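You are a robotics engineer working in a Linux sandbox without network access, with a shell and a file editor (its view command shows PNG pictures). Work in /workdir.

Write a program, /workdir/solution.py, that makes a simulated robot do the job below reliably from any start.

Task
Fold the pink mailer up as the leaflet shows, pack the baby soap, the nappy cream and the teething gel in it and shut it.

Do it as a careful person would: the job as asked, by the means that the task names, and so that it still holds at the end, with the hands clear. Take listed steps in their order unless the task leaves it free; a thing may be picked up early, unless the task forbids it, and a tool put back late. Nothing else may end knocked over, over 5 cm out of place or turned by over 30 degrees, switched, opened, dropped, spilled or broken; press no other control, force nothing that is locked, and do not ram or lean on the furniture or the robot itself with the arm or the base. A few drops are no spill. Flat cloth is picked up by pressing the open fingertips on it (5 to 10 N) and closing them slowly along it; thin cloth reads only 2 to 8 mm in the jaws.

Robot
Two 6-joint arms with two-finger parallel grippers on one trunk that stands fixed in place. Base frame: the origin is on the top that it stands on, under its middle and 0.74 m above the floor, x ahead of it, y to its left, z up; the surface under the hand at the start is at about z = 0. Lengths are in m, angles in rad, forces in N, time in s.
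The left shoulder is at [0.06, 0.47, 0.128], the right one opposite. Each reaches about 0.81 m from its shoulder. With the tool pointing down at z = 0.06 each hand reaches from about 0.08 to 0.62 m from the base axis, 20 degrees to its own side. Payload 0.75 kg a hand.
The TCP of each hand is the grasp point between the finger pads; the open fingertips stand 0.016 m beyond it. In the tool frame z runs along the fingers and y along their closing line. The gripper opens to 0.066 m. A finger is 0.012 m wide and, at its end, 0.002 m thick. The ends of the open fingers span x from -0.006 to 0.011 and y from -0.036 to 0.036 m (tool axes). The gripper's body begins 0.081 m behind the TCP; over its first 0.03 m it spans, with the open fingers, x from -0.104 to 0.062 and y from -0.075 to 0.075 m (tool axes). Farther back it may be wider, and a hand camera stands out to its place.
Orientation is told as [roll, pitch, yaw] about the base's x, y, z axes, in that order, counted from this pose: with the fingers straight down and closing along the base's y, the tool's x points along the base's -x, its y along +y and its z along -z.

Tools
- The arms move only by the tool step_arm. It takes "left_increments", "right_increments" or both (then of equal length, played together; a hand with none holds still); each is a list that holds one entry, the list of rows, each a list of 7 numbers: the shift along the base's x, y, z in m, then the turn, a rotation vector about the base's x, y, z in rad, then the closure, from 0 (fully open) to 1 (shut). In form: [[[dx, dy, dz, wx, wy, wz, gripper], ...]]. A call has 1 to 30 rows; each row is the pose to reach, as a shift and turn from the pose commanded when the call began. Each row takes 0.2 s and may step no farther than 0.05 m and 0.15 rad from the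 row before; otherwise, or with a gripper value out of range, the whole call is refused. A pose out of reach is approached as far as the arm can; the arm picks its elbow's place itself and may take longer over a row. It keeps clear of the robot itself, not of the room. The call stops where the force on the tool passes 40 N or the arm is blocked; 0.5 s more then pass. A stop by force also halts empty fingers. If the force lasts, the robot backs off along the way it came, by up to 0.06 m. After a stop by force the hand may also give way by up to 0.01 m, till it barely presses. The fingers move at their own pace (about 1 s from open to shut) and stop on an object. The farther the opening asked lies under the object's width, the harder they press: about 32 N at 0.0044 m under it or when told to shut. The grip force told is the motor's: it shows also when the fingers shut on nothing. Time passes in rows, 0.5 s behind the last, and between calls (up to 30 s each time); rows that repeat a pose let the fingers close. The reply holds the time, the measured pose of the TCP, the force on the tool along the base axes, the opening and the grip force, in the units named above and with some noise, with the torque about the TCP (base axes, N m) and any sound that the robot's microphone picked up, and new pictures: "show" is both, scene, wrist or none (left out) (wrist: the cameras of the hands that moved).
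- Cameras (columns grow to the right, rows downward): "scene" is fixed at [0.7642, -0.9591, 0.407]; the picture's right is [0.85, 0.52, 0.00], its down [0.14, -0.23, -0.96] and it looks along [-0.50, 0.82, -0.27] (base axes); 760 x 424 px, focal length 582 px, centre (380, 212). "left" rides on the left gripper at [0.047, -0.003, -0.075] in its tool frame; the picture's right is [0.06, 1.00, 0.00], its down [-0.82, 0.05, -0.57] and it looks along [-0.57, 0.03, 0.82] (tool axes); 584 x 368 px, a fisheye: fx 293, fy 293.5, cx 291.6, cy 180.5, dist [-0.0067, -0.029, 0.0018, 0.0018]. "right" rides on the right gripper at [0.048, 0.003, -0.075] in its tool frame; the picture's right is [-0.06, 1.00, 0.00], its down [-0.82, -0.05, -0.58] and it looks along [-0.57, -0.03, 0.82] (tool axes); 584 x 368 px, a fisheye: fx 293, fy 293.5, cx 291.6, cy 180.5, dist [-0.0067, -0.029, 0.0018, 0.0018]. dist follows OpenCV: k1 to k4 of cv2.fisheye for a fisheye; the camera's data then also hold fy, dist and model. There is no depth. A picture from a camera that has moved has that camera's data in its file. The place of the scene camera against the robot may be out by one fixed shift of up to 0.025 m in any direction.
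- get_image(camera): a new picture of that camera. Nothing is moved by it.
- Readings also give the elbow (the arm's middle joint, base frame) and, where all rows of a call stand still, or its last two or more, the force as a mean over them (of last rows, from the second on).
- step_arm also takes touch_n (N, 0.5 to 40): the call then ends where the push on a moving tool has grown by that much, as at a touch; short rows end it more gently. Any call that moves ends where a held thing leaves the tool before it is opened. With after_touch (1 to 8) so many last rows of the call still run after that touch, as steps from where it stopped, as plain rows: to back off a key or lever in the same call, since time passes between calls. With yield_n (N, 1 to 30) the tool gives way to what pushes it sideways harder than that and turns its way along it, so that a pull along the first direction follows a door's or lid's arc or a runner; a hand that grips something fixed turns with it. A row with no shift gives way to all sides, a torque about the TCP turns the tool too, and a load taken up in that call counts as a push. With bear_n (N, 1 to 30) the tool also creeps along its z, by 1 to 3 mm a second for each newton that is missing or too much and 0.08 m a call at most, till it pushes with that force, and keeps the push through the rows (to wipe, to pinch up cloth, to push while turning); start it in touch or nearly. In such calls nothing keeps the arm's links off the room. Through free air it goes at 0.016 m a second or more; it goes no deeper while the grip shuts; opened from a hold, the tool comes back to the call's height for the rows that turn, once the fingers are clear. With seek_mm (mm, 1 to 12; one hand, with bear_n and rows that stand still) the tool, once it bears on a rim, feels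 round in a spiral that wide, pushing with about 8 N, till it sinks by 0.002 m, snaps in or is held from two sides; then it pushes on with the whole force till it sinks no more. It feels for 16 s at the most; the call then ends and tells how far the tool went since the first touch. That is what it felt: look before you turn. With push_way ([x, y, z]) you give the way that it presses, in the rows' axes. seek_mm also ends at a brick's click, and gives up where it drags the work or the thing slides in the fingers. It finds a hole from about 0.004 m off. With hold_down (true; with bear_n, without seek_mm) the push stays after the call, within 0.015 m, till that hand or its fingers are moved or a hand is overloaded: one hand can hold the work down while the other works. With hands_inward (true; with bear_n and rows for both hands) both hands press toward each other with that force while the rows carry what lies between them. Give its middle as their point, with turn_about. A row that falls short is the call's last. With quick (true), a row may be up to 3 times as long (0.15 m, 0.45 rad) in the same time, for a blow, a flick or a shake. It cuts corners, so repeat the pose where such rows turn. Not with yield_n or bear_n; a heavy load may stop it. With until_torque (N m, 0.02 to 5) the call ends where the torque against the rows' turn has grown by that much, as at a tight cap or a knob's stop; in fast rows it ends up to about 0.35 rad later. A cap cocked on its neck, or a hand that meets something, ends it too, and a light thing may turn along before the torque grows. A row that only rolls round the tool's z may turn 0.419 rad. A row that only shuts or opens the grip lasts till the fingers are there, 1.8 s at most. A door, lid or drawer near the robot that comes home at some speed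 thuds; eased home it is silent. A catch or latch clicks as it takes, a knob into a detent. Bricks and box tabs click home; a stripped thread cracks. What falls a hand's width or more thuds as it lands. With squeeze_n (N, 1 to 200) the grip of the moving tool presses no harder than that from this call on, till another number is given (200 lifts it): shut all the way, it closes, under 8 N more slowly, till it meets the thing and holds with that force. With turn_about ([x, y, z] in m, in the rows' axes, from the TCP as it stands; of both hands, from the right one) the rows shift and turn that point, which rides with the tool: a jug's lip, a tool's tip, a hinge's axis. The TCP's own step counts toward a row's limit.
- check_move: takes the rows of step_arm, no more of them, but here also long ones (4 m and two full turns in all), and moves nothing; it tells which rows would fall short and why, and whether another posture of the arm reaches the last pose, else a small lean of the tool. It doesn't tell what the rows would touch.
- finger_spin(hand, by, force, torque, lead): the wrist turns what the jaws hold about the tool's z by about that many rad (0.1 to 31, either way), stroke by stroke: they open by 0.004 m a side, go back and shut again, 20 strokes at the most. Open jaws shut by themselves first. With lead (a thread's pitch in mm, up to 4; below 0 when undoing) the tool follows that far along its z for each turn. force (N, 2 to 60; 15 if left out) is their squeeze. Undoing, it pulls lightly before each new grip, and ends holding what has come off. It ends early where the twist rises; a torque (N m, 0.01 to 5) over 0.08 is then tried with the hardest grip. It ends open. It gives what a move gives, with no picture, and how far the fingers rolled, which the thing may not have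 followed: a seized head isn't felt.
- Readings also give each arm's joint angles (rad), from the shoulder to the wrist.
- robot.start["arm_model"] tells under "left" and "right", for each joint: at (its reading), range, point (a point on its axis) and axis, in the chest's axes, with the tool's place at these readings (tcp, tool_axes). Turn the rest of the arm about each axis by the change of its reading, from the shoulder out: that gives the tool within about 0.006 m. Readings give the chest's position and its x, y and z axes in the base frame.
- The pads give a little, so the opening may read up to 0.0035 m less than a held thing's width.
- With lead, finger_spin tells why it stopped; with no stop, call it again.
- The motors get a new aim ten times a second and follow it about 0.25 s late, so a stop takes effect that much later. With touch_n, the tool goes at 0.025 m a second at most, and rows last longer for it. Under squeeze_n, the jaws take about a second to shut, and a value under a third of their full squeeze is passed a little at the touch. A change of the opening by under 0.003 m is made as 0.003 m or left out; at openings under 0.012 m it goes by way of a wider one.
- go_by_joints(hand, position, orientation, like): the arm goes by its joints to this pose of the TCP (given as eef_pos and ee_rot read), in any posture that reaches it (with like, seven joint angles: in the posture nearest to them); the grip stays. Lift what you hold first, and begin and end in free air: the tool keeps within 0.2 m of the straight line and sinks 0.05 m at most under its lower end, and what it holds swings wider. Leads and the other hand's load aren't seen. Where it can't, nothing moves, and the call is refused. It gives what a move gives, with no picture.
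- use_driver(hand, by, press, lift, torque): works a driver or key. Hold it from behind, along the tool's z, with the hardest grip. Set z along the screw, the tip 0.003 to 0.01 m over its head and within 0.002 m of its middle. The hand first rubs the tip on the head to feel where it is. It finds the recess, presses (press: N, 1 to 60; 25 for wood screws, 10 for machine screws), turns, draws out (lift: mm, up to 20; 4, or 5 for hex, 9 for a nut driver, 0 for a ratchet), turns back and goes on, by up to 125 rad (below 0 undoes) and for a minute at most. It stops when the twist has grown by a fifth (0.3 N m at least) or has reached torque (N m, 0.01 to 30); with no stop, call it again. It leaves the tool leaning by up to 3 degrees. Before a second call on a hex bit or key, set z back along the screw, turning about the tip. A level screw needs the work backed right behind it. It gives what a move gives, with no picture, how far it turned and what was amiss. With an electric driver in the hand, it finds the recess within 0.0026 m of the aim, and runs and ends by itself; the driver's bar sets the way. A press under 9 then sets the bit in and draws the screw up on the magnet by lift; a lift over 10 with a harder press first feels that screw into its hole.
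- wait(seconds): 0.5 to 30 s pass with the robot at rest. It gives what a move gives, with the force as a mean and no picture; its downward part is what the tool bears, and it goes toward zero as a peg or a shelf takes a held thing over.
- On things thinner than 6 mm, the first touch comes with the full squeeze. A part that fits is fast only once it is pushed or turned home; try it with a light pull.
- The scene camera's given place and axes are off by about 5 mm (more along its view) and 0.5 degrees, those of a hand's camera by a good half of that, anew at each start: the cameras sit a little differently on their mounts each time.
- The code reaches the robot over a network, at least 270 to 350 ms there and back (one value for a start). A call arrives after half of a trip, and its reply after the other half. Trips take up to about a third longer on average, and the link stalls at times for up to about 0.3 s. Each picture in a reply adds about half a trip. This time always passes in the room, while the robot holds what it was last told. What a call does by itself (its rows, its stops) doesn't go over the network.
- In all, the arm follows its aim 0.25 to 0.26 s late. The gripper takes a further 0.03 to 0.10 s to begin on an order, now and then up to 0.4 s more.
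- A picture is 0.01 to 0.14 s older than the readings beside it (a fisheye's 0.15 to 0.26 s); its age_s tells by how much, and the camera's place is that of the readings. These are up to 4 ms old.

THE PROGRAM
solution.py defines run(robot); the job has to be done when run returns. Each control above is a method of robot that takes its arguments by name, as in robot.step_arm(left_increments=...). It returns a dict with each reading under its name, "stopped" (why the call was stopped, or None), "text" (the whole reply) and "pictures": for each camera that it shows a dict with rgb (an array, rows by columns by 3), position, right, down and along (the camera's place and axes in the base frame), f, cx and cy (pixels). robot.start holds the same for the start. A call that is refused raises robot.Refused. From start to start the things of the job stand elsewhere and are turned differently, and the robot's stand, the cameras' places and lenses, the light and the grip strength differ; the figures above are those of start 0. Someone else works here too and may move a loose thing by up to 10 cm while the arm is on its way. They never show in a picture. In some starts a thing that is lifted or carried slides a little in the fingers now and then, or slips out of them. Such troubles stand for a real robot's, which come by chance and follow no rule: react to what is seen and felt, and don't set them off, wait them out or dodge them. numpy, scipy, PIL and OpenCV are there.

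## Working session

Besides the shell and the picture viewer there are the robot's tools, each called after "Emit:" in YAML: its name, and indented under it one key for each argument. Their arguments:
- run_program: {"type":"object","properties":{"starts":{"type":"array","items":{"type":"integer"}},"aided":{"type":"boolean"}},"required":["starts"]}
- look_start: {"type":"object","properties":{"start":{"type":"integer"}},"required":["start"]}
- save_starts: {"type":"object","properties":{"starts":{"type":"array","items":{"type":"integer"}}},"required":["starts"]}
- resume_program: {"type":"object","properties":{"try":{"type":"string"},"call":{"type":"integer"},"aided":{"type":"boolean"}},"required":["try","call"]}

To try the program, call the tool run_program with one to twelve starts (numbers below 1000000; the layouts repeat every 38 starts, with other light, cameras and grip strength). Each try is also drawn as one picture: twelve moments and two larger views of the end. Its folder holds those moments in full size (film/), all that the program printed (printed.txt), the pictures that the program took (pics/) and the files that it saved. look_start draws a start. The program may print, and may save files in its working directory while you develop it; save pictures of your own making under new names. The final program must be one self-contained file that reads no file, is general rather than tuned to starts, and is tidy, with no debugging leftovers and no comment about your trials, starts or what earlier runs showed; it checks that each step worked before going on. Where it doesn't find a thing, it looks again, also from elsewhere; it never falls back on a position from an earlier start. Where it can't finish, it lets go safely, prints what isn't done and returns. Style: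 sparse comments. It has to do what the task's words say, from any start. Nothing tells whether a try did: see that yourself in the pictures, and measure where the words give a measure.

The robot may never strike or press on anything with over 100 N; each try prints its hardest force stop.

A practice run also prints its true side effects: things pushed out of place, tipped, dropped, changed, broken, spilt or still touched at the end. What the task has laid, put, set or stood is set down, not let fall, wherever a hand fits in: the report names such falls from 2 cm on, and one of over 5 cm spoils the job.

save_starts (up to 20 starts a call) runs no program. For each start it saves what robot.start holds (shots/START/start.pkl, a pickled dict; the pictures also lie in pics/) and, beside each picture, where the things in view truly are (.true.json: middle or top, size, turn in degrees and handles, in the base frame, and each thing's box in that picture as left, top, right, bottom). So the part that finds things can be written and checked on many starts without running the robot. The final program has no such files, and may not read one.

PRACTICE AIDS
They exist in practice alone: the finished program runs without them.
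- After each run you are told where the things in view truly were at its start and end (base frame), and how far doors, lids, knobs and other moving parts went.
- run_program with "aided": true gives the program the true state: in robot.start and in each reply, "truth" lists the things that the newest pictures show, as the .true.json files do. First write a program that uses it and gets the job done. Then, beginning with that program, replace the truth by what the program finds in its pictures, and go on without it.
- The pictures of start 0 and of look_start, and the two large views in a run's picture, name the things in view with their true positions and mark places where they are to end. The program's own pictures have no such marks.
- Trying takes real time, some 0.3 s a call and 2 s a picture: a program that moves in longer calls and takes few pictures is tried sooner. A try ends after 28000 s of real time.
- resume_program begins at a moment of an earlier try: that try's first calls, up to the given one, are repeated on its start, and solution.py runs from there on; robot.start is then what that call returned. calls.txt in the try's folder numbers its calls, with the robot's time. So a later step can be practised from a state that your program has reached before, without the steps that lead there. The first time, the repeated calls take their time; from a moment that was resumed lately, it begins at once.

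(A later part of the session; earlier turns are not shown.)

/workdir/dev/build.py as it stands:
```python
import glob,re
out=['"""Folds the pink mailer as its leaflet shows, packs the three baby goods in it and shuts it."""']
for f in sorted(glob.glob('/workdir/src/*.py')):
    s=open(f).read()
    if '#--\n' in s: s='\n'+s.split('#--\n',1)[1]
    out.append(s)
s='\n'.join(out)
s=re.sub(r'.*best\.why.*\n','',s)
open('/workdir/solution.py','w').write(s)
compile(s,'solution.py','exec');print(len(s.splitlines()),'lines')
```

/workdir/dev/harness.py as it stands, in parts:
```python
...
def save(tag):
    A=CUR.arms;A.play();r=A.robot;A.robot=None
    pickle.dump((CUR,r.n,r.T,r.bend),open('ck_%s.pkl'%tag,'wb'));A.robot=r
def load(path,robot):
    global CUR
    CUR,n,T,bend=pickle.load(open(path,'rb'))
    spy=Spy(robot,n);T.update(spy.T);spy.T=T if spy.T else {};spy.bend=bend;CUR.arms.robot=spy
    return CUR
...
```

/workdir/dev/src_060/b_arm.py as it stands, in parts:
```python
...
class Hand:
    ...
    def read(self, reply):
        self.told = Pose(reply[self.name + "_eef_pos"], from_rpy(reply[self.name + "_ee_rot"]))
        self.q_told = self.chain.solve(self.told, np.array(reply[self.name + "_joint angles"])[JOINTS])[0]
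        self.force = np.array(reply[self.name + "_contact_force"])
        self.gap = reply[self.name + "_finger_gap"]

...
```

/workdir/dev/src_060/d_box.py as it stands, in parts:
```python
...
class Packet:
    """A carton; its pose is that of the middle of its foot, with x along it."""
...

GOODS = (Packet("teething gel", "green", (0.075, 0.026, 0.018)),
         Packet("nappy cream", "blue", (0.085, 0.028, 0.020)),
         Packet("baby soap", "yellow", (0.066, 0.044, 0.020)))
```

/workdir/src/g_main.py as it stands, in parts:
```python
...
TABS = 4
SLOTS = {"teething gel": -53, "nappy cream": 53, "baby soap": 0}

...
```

```bash
cd /workdir && cp solution.py dev/built_061.py; ls runs/061_start21 runs/061_start21/film; ls runs/061_start21/pics | grep png | tail -14; tail -45 runs/061_start21/calls.txt | cut -c1-160; cat dev/mont.py
```

```text
runs/061_start21:
calls.txt
film
film.png
pics
printed.txt
solution.py

runs/061_start21/film:
00_0s.png
01_42s.png
02_96s.png
03_138s.png
04_191s.png
05_295s.png
06_412s.png
07_647s.png
08_764s.png
09_893s.png
10_1105s.png
11_1258s.png
735_right.png
737_left.png
739_left.png
744_left.png
746_left.png
747_right.png
764_left.png
765_right.png
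768_left.png
769_right.png
786_right.png
787_left.png
801_right.png
802_left.png
702 1171.8 s step_arm
703 1173.9 s step_arm
704 1177.5 s step_arm
705 1177.8 s get_image
706 1178.3 s get_image
707 1184.4 s step_arm
708 1185.6 s step_arm
709 1185.9 s get_image
710 1186.3 s get_image
711 1189.4 s step_arm
712 1190.5 s step_arm
713 1191.5 s step_arm
714 1192.5 s step_arm
715 1193.5 s step_arm
716 1194.5 s step_arm
717 1195.5 s step_arm
718 1196.5 s step_arm
719 1197.5 s step_arm
720 1198.6 s step_arm
721 1199.6 s step_arm
722 1200.6 s step_arm
723 1201.6 s step_arm
724 1202.6 s step_arm
725 1203.6 s step_arm
726 1205.4 s step_arm
727 1205.7 s get_image
728 1206.1 s get_image
729 1212.0 s step_arm
730 1216.2 s step_arm
731 1217.8 s step_arm
732 1219.6 s step_arm
733 1221.4 s step_arm
734 1223.6 s step_arm
735 1225.0 s step_arm
736 1226.2 s step_arm
737 1227.5 s step_arm
738 1234.3 s step_arm
739 1241.6 s step_arm
740 1243.4 s step_arm
741 1243.7 s get_image
742 1244.2 s get_image
743 1250.5 s step_arm
744 1251.7 s step_arm
745 1256.9 s step_arm
746 1258.1 s step_arm
import sys
from PIL import Image, ImageDraw
# usage: mont.py out cols scale files...
out,cols,sc=sys.argv[1],int(sys.argv[2]),float(sys.argv[3]); fs=sys.argv[4:]
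ims=[]
for f in fs:
    crop=None
    if '@' in f:
        f,c=f.split('@'); crop=tuple(int(x) for x in c.split(','))
    im=Image.open(f).convert('RGB')
    if crop: im=im.crop(crop)
    im=im.resize((int(im.width*sc),int(im.height*sc)),Image.LANCZOS)
    ImageDraw.Draw(im).text((3,3),f.split('/')[-1],fill=(0,255,0))
    ims.append(im)
w=max(i.width for i in ims);h=max(i.height for i in ims)
W=Image.new('RGB',(w*cols,h*((len(ims)+cols-1)//cols)))
for k,i in enumerate(ims): W.paste(i,((k%cols)*w,(k//cols)*h))
W.save(out)
```

View /workdir/runs/061_start21/film.png

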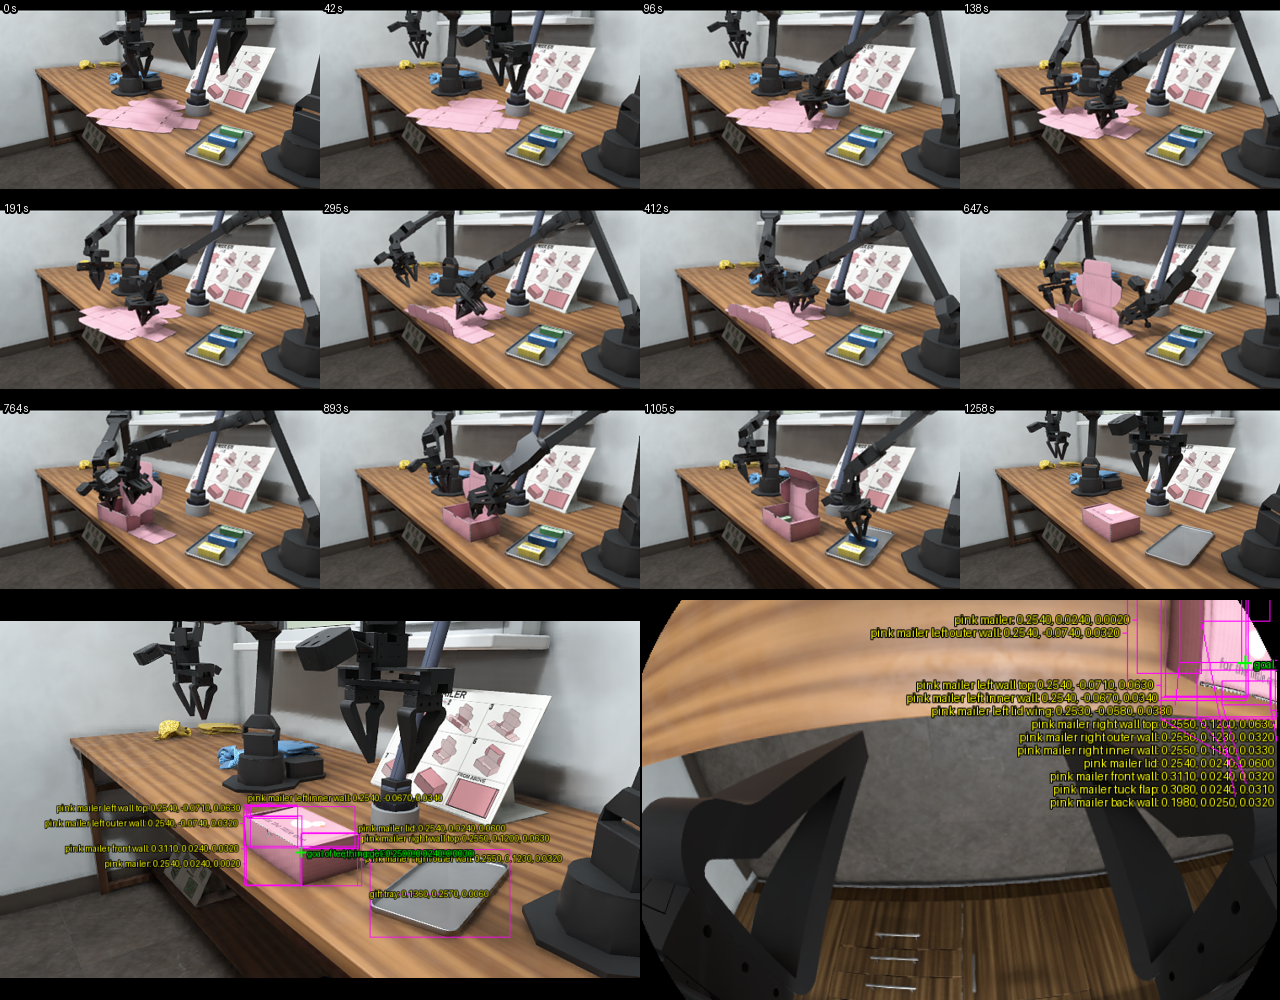

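```bash
cd /workdir && cat > dev/ends.py <<'E'
import sys,glob,json,os
import numpy as np
from PIL import Image,ImageDraw
runs=sorted(glob.glob(f'/workdir/runs/{sys.argv[1]}_*'),key=lambda r:int(r.split('start')[-1]))
cols=3 if len(runs)<=6 else 4
w=420 if cols==3 else 340
h1,h2=int(w*368/584),int(w*424/760)
W=Image.new('RGB',(w*cols,(h1+h2)*((len(runs)+cols-1)//cols)))
for k,r in enumerate(runs):
    pick=None
    for f in sorted(glob.glob(r+'/pics/*_left.png'),key=lambda f:int(os.path.basename(f).split('_')[0])):
        p=json.load(open(f[:-4]+'.json'))
        p=p.get('position') or p['camera']['position']
        if abs(p[1]-0.05)<0.04 and 0.17<p[2]<0.26 and 0.24<p[0]<0.34: pick=f
    x,y=(k%cols)*w,(k//cols)*(h1+h2)
    if pick: W.paste(Image.open(pick).convert('RGB').resize((w,h1)),(x,y))
    W.paste(Image.open(sorted(glob.glob(r+'/film/*.png'))[-1]).convert('RGB').resize((w,h2)),(x,y+h1))
    ImageDraw.Draw(W).text((x+3,y+3),os.path.basename(r),fill=(0,255,0))
W.save('/tmp/ends.png')
E
python3 dev/ends.py 061
```

```text
(no output)
```

View /tmp/ends.png

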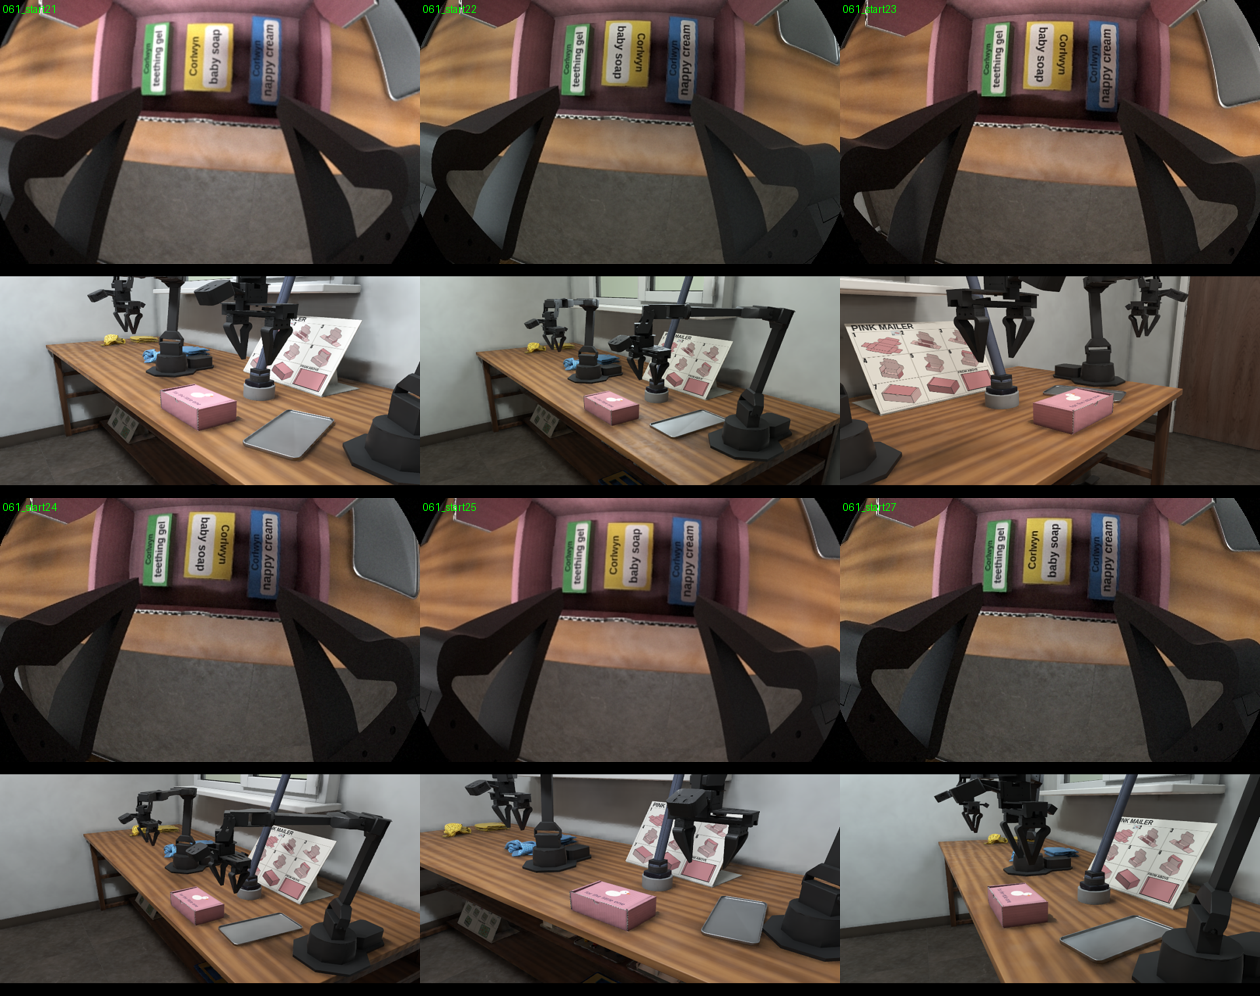

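```bash
cd /workdir && timeout 280 python3 dev/dry.py 11 11 2>&1 | grep -v "^FIND" | tail -20; python3 - <<'E'
p='src/d_box.py';s=open(p).read()
old='''GOODS = (Packet("teething gel", "green", (0.075, 0.026, 0.018)),
         Packet("nappy cream", "blue", (0.085, 0.028, 0.020)),
         Packet("baby soap", "yellow", (0.066, 0.044, 0.020)))'''
new='''GOODS = (Packet("baby soap", "yellow", (0.066, 0.044, 0.020)),
         Packet("nappy cream", "blue", (0.085, 0.028, 0.020)),
         Packet("teething gel", "green", (0.075, 0.026, 0.018)))'''
assert old in s;open(p,'w').write(s.replace(old,new))
p='src/g_main.py';s=open(p).read()
old='SLOTS = {"teething gel": -53, "nappy cream": 53, "baby soap": 0}'
assert old in s;open(p,'w').write(s.replace(old,'SLOTS = {"baby soap": -45, "nappy cream": 53, "teething gel": 8}'))
E
echo ---- new; timeout 280 python3 dev/dry.py 11 11 2>&1 | grep -v "^FIND" | tail -20; grep -n "GOODS\|SLOTS" dev/*.py | grep -v built_
```

```text
STAGE 11 pack the goods call 326 clicks 0
LOOK[330] contents l 0.90 0.8 (251,23) y
LOOK[345] put l 0.79 0.9 (251,23) y-1.0 
LOOK[351] contents l 0.90 0.8 (252,22) y
LOOK[364] put l 0.78 0.9 (252,22) y-1.1 
LOOK[370] contents l 0.90 0.8 (252,21) y
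LOOK[384] put l 0.79 0.9 (252,21) y-1.2 
LOOK[390] contents l 0.90 0.8 (252,21) y
STAGE 12 shut the lid call 390 clicks 0

---- new
STAGE 11 pack the goods call 326 clicks 0
LOOK[330] contents l 0.90 0.8 (251,23) y
LOOK[345] put l 0.79 0.9 (251,23) y-1.0 
LOOK[351] contents l 0.91 0.8 (251,22) y
LOOK[364] put l 0.80 0.9 (251,22) y-1.1 
LOOK[370] contents l 0.91 0.8 (252,21) y
LOOK[383] put l 0.80 0.9 (252,21) y-1.2 
LOOK[389] contents l 0.90 0.8 (252,21) y
STAGE 12 shut the lid call 389 clicks 0

dev/dry.py:12:        s.goods=[g.placed(tray@on_table(0.08*(i-1),0,np.pi/2)+0.004*EZ) for i,g in enumerate(GOODS)];s.held=None
dev/fuzz_pack.py:22:    g=GOODS[k].placed(T@on_table(0.08*(k-1),0,np.pi/2)+0.004*EZ)
dev/goods.py:6:    print(d[-8:],*[fm(J.box.pose.inv()(np.array(T[g.name]['centre'])+J.bias)*1000)+'t%s'%T[g.name].get('tilt') for g in GOODS])
```

```bash
cd /workdir && sed -i 's/0.08\*(i-1),0,np.pi\/2/0.08*(1-i),0,np.pi\/2/' dev/dry.py && sed -i 's/0.08\*(k-1),0,np.pi\/2/0.08*(1-k),0,np.pi\/2/' dev/fuzz_pack.py && timeout 400 python3 dev/dry.py 11 11 2>&1 | grep -v "^FIND" | tail -12; python3 dev/build.py && cp solution.py dev/built_062.py
```

```text
STAGE 11 pack the goods call 326 clicks 0
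LOOK[330] contents l 0.90 0.8 (251,23) y
LOOK[344] put l 0.79 0.9 (251,23) y-1.0 
LOOK[350] contents l 0.91 0.8 (252,22) y
LOOK[363] put l 0.79 0.9 (252,22) y-1.1 
LOOK[369] contents l 0.91 0.8 (252,21) y
LOOK[384] put l 0.79 0.9 (252,21) y-1.3 
LOOK[390] contents l 0.90 0.8 (252,21) y
STAGE 12 shut the lid call 390 clicks 0

1455 lines
```

Emit:
run_program:
  starts: [28,29,30,32,33,34,35,36,37,102,117,164]

```text
start 28: the program ran to its end; ended at 1307 s after 748 calls; force stops 1, the hardest at 40 N; side effects: none; picture: runs/062_start28/film.png
truly, at the start (base frame, m): pink mailer middle [0.222, -0.024, 0.002], turned 66.0 degrees; baby soap middle [0.21, 0.285, 0.014], turned 88.0 degrees; pink mailer inside top [0.218, -0.023, 0.003], turned 66.0 degrees; nappy cream middle [0.128, 0.287, 0.014], turned 88.0 degrees; teething gel middle [0.048, 0.29, 0.013], turned 88.0 degrees; gift tray middle [0.128, 0.287, 0.006], turned 88.0 degrees; pink mailer left front ear middle [0.251, -0.169, 0.002], turned to -0.0 degrees (shut 90.0, open 0.0); pink mailer right inner wall middle [0.303, 0.155, 0.002], turned to 0.0 degrees (shut 90.0, open 0.0); pink mailer left inner wall middle [0.141, -0.203, 0.002], turned to 0.0 degrees (shut 90.0, open 0.0); pink mailer right wall top middle [0.289, 0.124, 0.002], turned to 0.0 degrees (shut 90.0, open 0.0); pink mailer left wall top middle [0.155, -0.173, 0.002], turned to 0.0 degrees (shut 90.0, open 0.0); pink mailer left outer wall middle [0.169, -0.142, 0.002], turned to -0.0 degrees (shut 90.0, open 0.0)
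truly, at the end (base frame, m): pink mailer middle [0.249, 0.034, 0.002], turned 91.0 degrees; pink mailer inside top [0.245, 0.034, 0.003], turned 91.0 degrees; pink mailer right wall top middle [0.248, 0.129, 0.062], turned to 94.9 degrees (shut 90.0, open 0.0); pink mailer right outer wall middle [0.248, 0.132, 0.032], turned to 89.6 degrees (shut 90.0, open 0.0); pink mailer right lid wing middle [0.248, 0.119, 0.038], turned to 92.9 degrees (shut 90.0, open 0.0); pink mailer right inner wall middle [0.248, 0.125, 0.032], turned to 85.2 degrees (shut 90.0, open 0.0); gift tray middle [0.128, 0.287, 0.006], turned 88.0 degrees; pink mailer left wall top middle [0.251, -0.062, 0.062], turned to 92.9 degrees (shut 90.0, open 0.0); pink mailer left outer wall middle [0.251, -0.065, 0.032], turned to 89.6 degrees (shut 90.0, open 0.0); pink mailer left inner wall middle [0.251, -0.058, 0.032], turned to 86.4 degrees (shut 90.0, open 0.0); pink mailer left lid wing middle [0.25, -0.052, 0.038], turned to 92.9 degrees (shut 90.0, open 0.0); pink mailer lid middle [0.249, 0.034, 0.06], turned to 91.2 degrees (shut 90.0, open 0.0); pink mailer front wall middle [0.306, 0.034, 0.032], turned to 89.2 degrees (shut 90.0, open 0.0); pink mailer tuck flap middle [0.303, 0.034, 0.031], turned to 88.4 degrees (shut 90.0, open 0.0); pink mailer back wall middle [0.194, 0.033, 0.032], turned to 91.2 degrees (shut 90.0, open 0.0)
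truly, parts that move: pink mailer left front ear turns from 90 (shut) to 0 (open) degrees: -0 at the start, -20.3 to 172 on the way, 89.5 at the end; pink mailer right inner wall turns from 90 (shut) to 0 (open) degrees: 0 at the start, 0 to 101.4 on the way, 85.2 at the end; pink mailer left inner wall turns from 90 (shut) to 0 (open) degrees: 0 at the start, 0 to 102.4 on the way, 86.4 at the end; pink mailer right wall top turns from 90 (shut) to 0 (open) degrees: 0 at the start, -0.6 to 98.8 on the way, 94.9 at the end; pink mailer left wall top turns from 90 (shut) to 0 (open) degrees: 0 at the start, -0.6 to 94.6 on the way, 92.9 at the end; pink mailer left outer wall turns from 90 (shut) to 0 (open) degrees: -0 at the start, -0.3 to 90.4 on the way, 89.6 at the end; pink mailer right outer wall turns from 90 (shut) to 0 (open) degrees: -0 at the start, -1 to 90.5 on the way, 89.6 at the end; pink mailer right back ear turns from 90 (shut) to 0 (open) degrees: 0 at the start, -45.6 to 172 on the way, 89.5 at the end
The mailer is folded, packed and shut.

start 29: the program ran to its end; ended at 1185 s after 662 calls; force stops 0; side effects: none; picture: runs/062_start29/film.png
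truly, at the start (base frame, m): pink mailer middle [0.204, -0.08, 0.002], turned 58.0 degrees; baby soap middle [0.191, 0.268, 0.014], turned 75.0 degrees; pink mailer inside top [0.2, -0.078, 0.003], turned 58.0 degrees; nappy cream middle [0.112, 0.289, 0.014], turned 75.0 degrees; teething gel middle [0.034, 0.309, 0.013], turned 75.0 degrees; pink mailer left front ear middle [0.212, -0.227, 0.002], turned to -0.0 degrees (shut 90.0, open 0.0); gift tray middle [0.112, 0.289, 0.006], turned 75.0 degrees; pink mailer right inner wall middle [0.309, 0.086, 0.002], turned to 0.0 degrees (shut 90.0, open 0.0); pink mailer front wall middle [0.277, -0.127, 0.002], turned to 0.0 degrees (shut 90.0, open 0.0); pink mailer left inner wall middle [0.099, -0.246, 0.002], turned to 0.0 degrees (shut 90.0, open 0.0); pink mailer left wall top middle [0.116, -0.218, 0.002], turned to 0.0 degrees (shut 90.0, open 0.0); pink mailer right wall top middle [0.291, 0.057, 0.002], turned to 0.0 degrees (shut 90.0, open 0.0); pink mailer left outer wall middle [0.135, -0.189, 0.002], turned to -0.0 degrees (shut 90.0, open 0.0)
truly, at the end (base frame, m): pink mailer middle [0.257, 0.028, 0.002], turned 89.0 degrees; pink mailer inside top [0.253, 0.028, 0.003], turned 89.0 degrees; pink mailer right wall top middle [0.258, 0.123, 0.063], turned to 86.0 degrees (shut 90.0, open 0.0); pink mailer right outer wall middle [0.258, 0.127, 0.032], turned to 89.6 degrees (shut 90.0, open 0.0); pink mailer right lid wing middle [0.257, 0.116, 0.038], turned to 89.0 degrees (shut 90.0, open 0.0); pink mailer right inner wall middle [0.258, 0.12, 0.033], turned to 93.3 degrees (shut 90.0, open 0.0); pink mailer left wall top middle [0.255, -0.067, 0.063], turned to 90.1 degrees (shut 90.0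, open 0.0); gift tray middle [0.112, 0.289, 0.006], turned 75.0 degrees; pink mailer left outer wall middle [0.255, -0.07, 0.032], turned to 89.5 degrees (shut 90.0, open 0.0); pink mailer left inner wall middle [0.255, -0.063, 0.033], turned to 89.2 degrees (shut 90.0, open 0.0); pink mailer left lid wing middle [0.255, -0.058, 0.038], turned to 92.0 degrees (shut 90.0, open 0.0); pink mailer lid middle [0.256, 0.028, 0.06], turned to 91.3 degrees (shut 90.0, open 0.0); pink mailer front wall middle [0.314, 0.027, 0.032], turned to 89.3 degrees (shut 90.0, open 0.0); pink mailer tuck flap middle [0.311, 0.027, 0.031], turned to 88.3 degrees (shut 90.0, open 0.0); pink mailer back wall middle [0.201, 0.029, 0.032], turned to 91.1 degrees (shut 90.0, open 0.0)
truly, parts that move: pink mailer left front ear turns from 90 (shut) to 0 (open) degrees: -0 at the start, -45.4 to 172 on the way, 89.5 at the end; pink mailer right inner wall turns from 90 (shut) to 0 (open) degrees: 0 at the start, 0 to 101.8 on the way, 93.3 at the end; pink mailer front wall turns from 90 (shut) to 0 (open) degrees: 0 at the start, 0 to 151 on the way, 89.3 at the end; pink mailer left inner wall turns from 90 (shut) to 0 (open) degrees: 0 at the start, 0 to 101.8 on the way, 89.2 at the end; pink mailer left wall top turns from 90 (shut) to 0 (open) degrees: 0 at the start, -0.7 to 98.5 on the way, 90.1 at the end; pink mailer right wall top turns from 90 (shut) to 0 (open) degrees: 0 at the start, -0.6 to 98.6 on the way, 86 at the end; pink mailer left outer wall turns from 90 (shut) to 0 (open) degrees: -0 at the start, -0.3 to 90.4 on the way, 89.5 at the end; pink mailer right back ear turns from 90 (shut) to 0 (open) degrees: 0 at the start, -41.6 to 172 on the way, 89.5 at the end
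The mailer is folded, packed and shut.

start 30: the program ran to its end; ended at 1171 s after 668 calls; force stops 0; side effects: none; picture: runs/062_start30/film.png
truly, at the start (base frame, m): pink mailer middle [0.204, -0.032, 0.002], turned 99.0 degrees; baby soap middle [0.186, 0.302, 0.014], turned 97.0 degrees; pink mailer inside top [0.2, -0.033, 0.003], turned 99.0 degrees; nappy cream middle [0.105, 0.292, 0.014], turned 97.0 degrees; teething gel middle [0.026, 0.281, 0.013], turned 97.0 degrees; pink mailer left inner wall middle [0.234, -0.226, 0.002], turned to 0.0 degrees (shut 90.0, open 0.0); pink mailer left wall top middle [0.229, -0.193, 0.002], turned to 0.0 degrees (shut 90.0, open 0.0); pink mailer left front ear middle [0.307, -0.137, 0.002], turned to -0.0 degrees (shut 90.0, open 0.0); pink mailer left outer wall middle [0.224, -0.16, 0.002], turned to -0.0 degrees (shut 90.0, open 0.0); gift tray middle [0.105, 0.292, 0.006], turned 97.0 degrees; pink mailer left back ear middle [0.138, -0.164, 0.002], turned to 0.0 degrees (shut 90.0, open 0.0)
truly, at the end (base frame, m): pink mailer middle [0.248, 0.02, 0.002], turned 90.0 degrees; pink mailer inside top [0.244, 0.02, 0.003], turned 90.0 degrees; pink mailer right wall top middle [0.249, 0.115, 0.062], turned to 93.9 degrees (shut 90.0, open 0.0); pink mailer right outer wall middle [0.249, 0.119, 0.032], turned to 89.6 degrees (shut 90.0, open 0.0); pink mailer right lid wing middle [0.248, 0.106, 0.038], turned to 92.6 degrees (shut 90.0, open 0.0); pink mailer right inner wall middle [0.249, 0.112, 0.032], turned to 85.5 degrees (shut 90.0, open 0.0); pink mailer left wall top middle [0.248, -0.075, 0.063], turned to 81.2 degrees (shut 90.0, open 0.0); gift tray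 middle [0.105, 0.292, 0.006], turned 97.0 degrees; pink mailer left outer wall middle [0.248, -0.078, 0.032], turned to 89.6 degrees (shut 90.0, open 0.0); pink mailer left inner wall middle [0.248, -0.071, 0.034], turned to 98.0 degrees (shut 90.0, open 0.0); pink mailer left lid wing middle [0.248, -0.066, 0.038], turned to 92.5 degrees (shut 90.0, open 0.0); pink mailer lid middle [0.248, 0.02, 0.06], turned to 91.2 degrees (shut 90.0, open 0.0); pink mailer front wall middle [0.305, 0.02, 0.032], turned to 89.2 degrees (shut 90.0, open 0.0); pink mailer tuck flap middle [0.302, 0.02, 0.031], turned to 88.4 degrees (shut 90.0, open 0.0); pink mailer back wall middle [0.193, 0.02, 0.032], turned to 91.2 degrees (shut 90.0, open 0.0)
truly, parts that move: pink mailer left inner wall turns from 90 (shut) to 0 (open) degrees: 0 at the start, 0 to 105.9 on the way, 98 at the end; pink mailer left wall top turns from 90 (shut) to 0 (open) degrees: 0 at the start, -0.9 to 85.9 on the way, 81.2 at the end; pink mailer left front ear turns from 90 (shut) to 0 (open) degrees: -0 at the start, -27.9 to 172 on the way, 89.5 at the end; pink mailer left outer wall turns from 90 (shut) to 0 (open) degrees: -0 at the start, -0.3 to 90.3 on the way, 89.6 at the end; pink mailer left back ear turns from 90 (shut) to 0 (open) degrees: 0 at the start, -40.9 to 172 on the way, 89.5 at the end; pink mailer right inner wall turns from 90 (shut) to 0 (open) degrees: 0 at the start, 0 to 102.2 on the way, 85.5 at the end; pink mailer right front ear turns from 90 (shut) to 0 (open) degrees: -0 at the start, -27.9 to 172 on the way, 89.5 at the end; pink mailer right wall top turns from 90 (shut) to 0 (open) degrees: 0 at the start, -0.6 to 94.6 on the way, 93.9 at the end
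The mailer is folded, packed and shut.

start 32: the program ran to its end; ended at 1255 s after 683 calls; force stops 0; side effects: none; picture: runs/062_start32/film.png
truly, at the start (base frame, m): pink mailer middle [0.201, -0.073, 0.002], turned 73.0 degrees; baby soap middle [0.176, 0.263, 0.014], turned 85.0 degrees; pink mailer inside top [0.197, -0.072, 0.003], turned 73.0 degrees; nappy cream middle [0.094, 0.27, 0.014], turned 85.0 degrees; teething gel middle [0.014, 0.276, 0.013], turned 85.0 degrees; pink mailer right front ear middle [0.318, 0.016, 0.002], turned to -0.0 degrees (shut 90.0, open 0.0); pink mailer right outer wall middle [0.239, 0.05, 0.002], turned to -0.0 degrees (shut 90.0, open 0.0); pink mailer right wall top middle [0.248, 0.083, 0.002], turned to 0.0 degrees (shut 90.0, open 0.0); pink mailer front wall middle [0.284, -0.098, 0.002], turned to 0.0 degrees (shut 90.0, open 0.0); pink mailer right inner wall middle [0.258, 0.114, 0.002], turned to 0.0 degrees (shut 90.0, open 0.0); pink mailer right back ear middle [0.154, 0.067, 0.002], turned to 0.0 degrees (shut 90.0, open 0.0); pink mailer back wall middle [0.117, -0.048, 0.002], turned to -0.0 degrees (shut 90.0, open 0.0); pink mailer left front ear middle [0.248, -0.213, 0.002], turned to -0.0 degrees (shut 90.0, open 0.0); pink mailer left outer wall middle [0.163, -0.196, 0.002], turned to -0.0 degrees (shut 90.0, open 0.0); pink mailer right lid wing middle [0.067, 0.082, 0.002], turned to 0.0 degrees (shut 90.0, open 0.0); pink mailer lid middle [0.036, -0.023, 0.002], turned to -0.0 degrees (shut 90.0, open 0.0)
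truly, at the end (base frame, m): pink mailer middle [0.253, 0.026, 0.002], turned 89.0 degrees; pink mailer inside top [0.249, 0.026, 0.003], turned 89.0 degrees; pink mailer right wall top middle [0.253, 0.121, 0.063], turned to 81.4 degrees (shut 90.0, open 0.0); pink mailer right outer wall middle [0.253, 0.124, 0.032], turned to 89.6 degrees (shut 90.0, open 0.0); pink mailer right inner wall middle [0.253, 0.117, 0.034], turned to 97.9 degrees (shut 90.0, open 0.0); pink mailer right lid wing middle [0.253, 0.111, 0.038], turned to 93.2 degrees (shut 90.0, open 0.0); pink mailer left wall top middle [0.252, -0.069, 0.063], turned to 79.7 degrees (shut 90.0, open 0.0); pink mailer left outer wall middle [0.252, -0.073, 0.032], turned to 89.6 degrees (shut 90.0, open 0.0); pink mailer left inner wall middle [0.252, -0.066, 0.034], turned to 99.5 degrees (shut 90.0, open 0.0); gift tray middle [0.094, 0.27, 0.006], turned 85.0 degrees; pink mailer left lid wing middle [0.251, -0.057, 0.038], turned to 100.5 degrees (shut 90.0, open 0.0); pink mailer lid middle [0.252, 0.026, 0.06], turned to 91.2 degrees (shut 90.0, open 0.0); pink mailer front wall middle [0.309, 0.025, 0.032], turned to 89.2 degrees (shut 90.0, open 0.0); pink mailer tuck flap middle [0.306, 0.025, 0.031], turned to 88.4 degrees (shut 90.0, open 0.0); pink mailer back wall middle [0.197, 0.026, 0.032], turned to 91.2 degrees (shut 90.0, open 0.0)
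truly, parts that move: pink mailer right front ear turns from 90 (shut) to 0 (open) degrees: -0 at the start, -27.6 to 172 on the way, 89.5 at the end; pink mailer right outer wall turns from 90 (shut) to 0 (open) degrees: -0 at the start, -0.3 to 90.7 on the way, 89.6 at the end; pink mailer right wall top turns from 90 (shut) to 0 (open) degrees: 0 at the start, -0.7 to 90.1 on the way, 81.4 at the end; pink mailer front wall turns from 90 (shut) to 0 (open) degrees: 0 at the start, 0 to 146 on the way, 89.2 at the end; pink mailer right inner wall turns from 90 (shut) to 0 (open) degrees: 0 at the start, 0 to 104.9 on the way, 97.9 at the end; pink mailer right back ear turns from 90 (shut) to 0 (open) degrees: 0 at the start, -39.4 to 172 on the way, 89.6 at the end; pink mailer back wall turns from 90 (shut) to 0 (open) degrees: -0 at the start, -0.1 to 151.1 on the way, 91.2 at the end; pink mailer left front ear turns from 90 (shut) to 0 (open) degrees: -0 at the start, -27.6 to 172 on the way, 89.5 at the end
The mailer is folded, packed and shut.

start 33: the program ran to its end; ended at 1373 s after 859 calls; force stops 1, the hardest at 40 N; side effects: none; picture: runs/062_start33/film.png
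truly, at the start (base frame, m): pink mailer middle [0.228, -0.056, 0.002], turned 60.0 degrees; baby soap middle [0.17, 0.28, 0.014], turned 107.0 degrees; pink mailer inside top [0.224, -0.054, 0.003], turned 60.0 degrees; nappy cream middle [0.091, 0.257, 0.014], turned 107.0 degrees; teething gel middle [0.014, 0.234, 0.013], turned 107.0 degrees; pink mailer left front ear middle [0.242, -0.203, 0.002], turned to -0.0 degrees (shut 90.0, open 0.0); pink mailer left inner wall middle [0.13, -0.226, 0.002], turned to 0.0 degrees (shut 90.0, open 0.0); pink mailer left wall top middle [0.147, -0.198, 0.002], turned to 0.0 degrees (shut 90.0, open 0.0); pink mailer left outer wall middle [0.164, -0.168, 0.002], turned to -0.0 degrees (shut 90.0, open 0.0); pink mailer front wall middle [0.303, -0.099, 0.002], turned to 0.0 degrees (shut 90.0, open 0.0); gift tray middle [0.091, 0.257, 0.006], turned 107.0 degrees
truly, at the end (base frame, m): pink mailer middle [0.253, 0.025, 0.002], turned 89.0 degrees; pink mailer inside top [0.249, 0.025, 0.003], turned 89.0 degrees; pink mailer right wall top middle [0.254, 0.12, 0.063], turned to 81.4 degrees (shut 90.0, open 0.0); pink mailer right outer wall middle [0.254, 0.123, 0.032], turned to 89.6 degrees (shut 90.0, open 0.0); pink mailer right inner wall middle [0.254, 0.116, 0.034], turned to 97.9 degrees (shut 90.0, open 0.0); pink mailer right lid wing middle [0.254, 0.111, 0.038], turned to 93.2 degrees (shut 90.0, open 0.0); pink mailer left wall top middle [0.252, -0.07, 0.063], turned to 80.0 degrees (shut 90.0, open 0.0); pink mailer left outer wall middle [0.252, -0.074, 0.032], turned to 89.6 degrees (shut 90.0, open 0.0); pink mailer left inner wall middle [0.252, -0.067, 0.034], turned to 99.3 degrees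 (shut 90.0, open 0.0); pink mailer left lid wing middle [0.252, -0.058, 0.038], turned to 101.0 degrees (shut 90.0, open 0.0); gift tray middle [0.091, 0.257, 0.006], turned 107.0 degrees; pink mailer lid middle [0.253, 0.025, 0.06], turned to 91.2 degrees (shut 90.0, open 0.0); pink mailer front wall middle [0.31, 0.024, 0.032], turned to 89.2 degrees (shut 90.0, open 0.0); pink mailer tuck flap middle [0.307, 0.024, 0.031], turned to 88.4 degrees (shut 90.0, open 0.0); pink mailer back wall middle [0.197, 0.025, 0.032], turned to 91.2 degrees (shut 90.0, open 0.0)
truly, parts that move: pink mailer left front ear turns from 90 (shut) to 0 (open) degrees: -0 at the start, -26.4 to 172 on the way, 89.5 at the end; pink mailer left inner wall turns from 90 (shut) to 0 (open) degrees: 0 at the start, -0.1 to 103.4 on the way, 99.3 at the end; pink mailer left wall top turns from 90 (shut) to 0 (open) degrees: 0 at the start, -0.6 to 95.1 on the way, 80 at the end; pink mailer left outer wall turns from 90 (shut) to 0 (open) degrees: -0 at the start, -0.3 to 90.4 on the way, 89.6 at the end; pink mailer front wall turns from 90 (shut) to 0 (open) degrees: 0 at the start, 0 to 146.1 on the way, 89.2 at the end; pink mailer right inner wall turns from 90 (shut) to 0 (open) degrees: 0 at the start, 0 to 105 on the way, 97.9 at the end; pink mailer right wall top turns from 90 (shut) to 0 (open) degrees: 0 at the start, -0.6 to 94.5 on the way, 81.4 at the end; pink mailer right back ear turns from 90 (shut) to 0 (open) degrees: 0 at the start, -34.8 to 172 on the way, 89.5 at the end
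The mailer is folded, packed and shut.

start 34: the program ran to its end; ended at 1168 s after 637 calls; force stops 0; side effects: none; picture: runs/062_start34/film.png
truly, at the start (base frame, m): pink mailer middle [0.211, -0.095, 0.002], turned 94.0 degrees; baby soap middle [0.209, 0.299, 0.014], turned 85.0 degrees; pink mailer inside top [0.207, -0.095, 0.003], turned 94.0 degrees; nappy cream middle [0.127, 0.306, 0.014], turned 85.0 degrees; teething gel middle [0.048, 0.313, 0.013], turned 85.0 degrees; pink mailer left inner wall middle [0.226, -0.291, 0.002], turned to 0.0 degrees (shut 90.0, open 0.0); pink mailer left wall top middle [0.223, -0.257, 0.002], turned to 0.0 degrees (shut 90.0, open 0.0); pink mailer left front ear middle [0.305, -0.208, 0.002], turned to -0.0 degrees (shut 90.0, open 0.0); pink mailer left outer wall middle [0.221, -0.224, 0.002], turned to -0.0 degrees (shut 90.0, open 0.0); gift tray middle [0.127, 0.306, 0.006], turned 85.0 degrees; pink mailer left back ear middle [0.135, -0.221, 0.002], turned to 0.0 degrees (shut 90.0, open 0.0); pink mailer right inner wall middle [0.195, 0.1, 0.002], turned to 0.0 degrees (shut 90.0, open 0.0); pink mailer right wall top middle [0.198, 0.067, 0.002], turned to 0.0 degrees (shut 90.0, open 0.0); pink mailer front wall middle [0.297, -0.088, 0.002], turned to 0.0 degrees (shut 90.0, open 0.0)
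truly, at the end (base frame, m): pink mailer middle [0.256, 0.027, 0.002], turned 88.0 degrees; pink mailer inside top [0.252, 0.027, 0.003], turned 88.0 degrees; pink mailer right wall top middle [0.259, 0.122, 0.063], turned to 84.7 degrees (shut 90.0, open 0.0); pink mailer right outer wall middle [0.259, 0.126, 0.032], turned to 89.6 degrees (shut 90.0, open 0.0); pink mailer right inner wall middle [0.258, 0.119, 0.033], turned to 94.6 degrees (shut 90.0, open 0.0); pink mailer right lid wing middle [0.258, 0.112, 0.038], turned to 94.6 degrees (shut 90.0, open 0.0); gift tray middle [0.127, 0.306, 0.006], turned 85.0 degrees; pink mailer left wall top middle [0.253, -0.068, 0.063], turned to 89.1 degrees (shut 90.0, open 0.0); pink mailer left outer wall middle [0.253, -0.071, 0.032], turned to 89.5 degrees (shut 90.0, open 0.0); pink mailer left inner wall middle [0.253, -0.064, 0.033], turned to 90.2 degrees (shut 90.0, open 0.0); pink mailer left lid wing middle [0.252, -0.059, 0.038], turned to 91.5 degrees (shut 90.0, open 0.0); pink mailer lid middle [0.255, 0.027, 0.06], turned to 91.2 degrees (shut 90.0, open 0.0); pink mailer front wall middle [0.313, 0.026, 0.032], turned to 89.2 degrees (shut 90.0, open 0.0); pink mailer tuck flap middle [0.309, 0.026, 0.031], turned to 88.4 degrees (shut 90.0, open 0.0); pink mailer back wall middle [0.2, 0.029, 0.032], turned to 91.2 degrees (shut 90.0, open 0.0)
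truly, parts that move: pink mailer left inner wall turns from 90 (shut) to 0 (open) degrees: 0 at the start, 0 to 101.8 on the way, 90.2 at the end; pink mailer left wall top turns from 90 (shut) to 0 (open) degrees: 0 at the start, -0.5 to 98.6 on the way, 89.1 at the end; pink mailer left front ear turns from 90 (shut) to 0 (open) degrees: -0 at the start, -49.9 to 172 on the way, 89.5 at the end; pink mailer left outer wall turns from 90 (shut) to 0 (open) degrees: -0 at the start, -1 to 90.4 on the way, 89.5 at the end; pink mailer left back ear turns from 90 (shut) to 0 (open) degrees: 0 at the start, -48.7 to 172 on the way, 89.5 at the end; pink mailer right inner wall turns from 90 (shut) to 0 (open) degrees: 0 at the start, 0 to 100.9 on the way, 94.6 at the end; pink mailer right wall top turns from 90 (shut) to 0 (open) degrees: 0 at the start, -0.7 to 98.3 on the way, 84.7 at the end; pink mailer front wall turns from 90 (shut) to 0 (open) degrees: 0 at the start, 0 to 152.6 on the way, 89.2 at the end
The mailer is folded, packed and shut.

start 35: the program ran to its end; ended at 1158 s after 657 calls; force stops 0; side effects: none; picture: runs/062_start35/film.png
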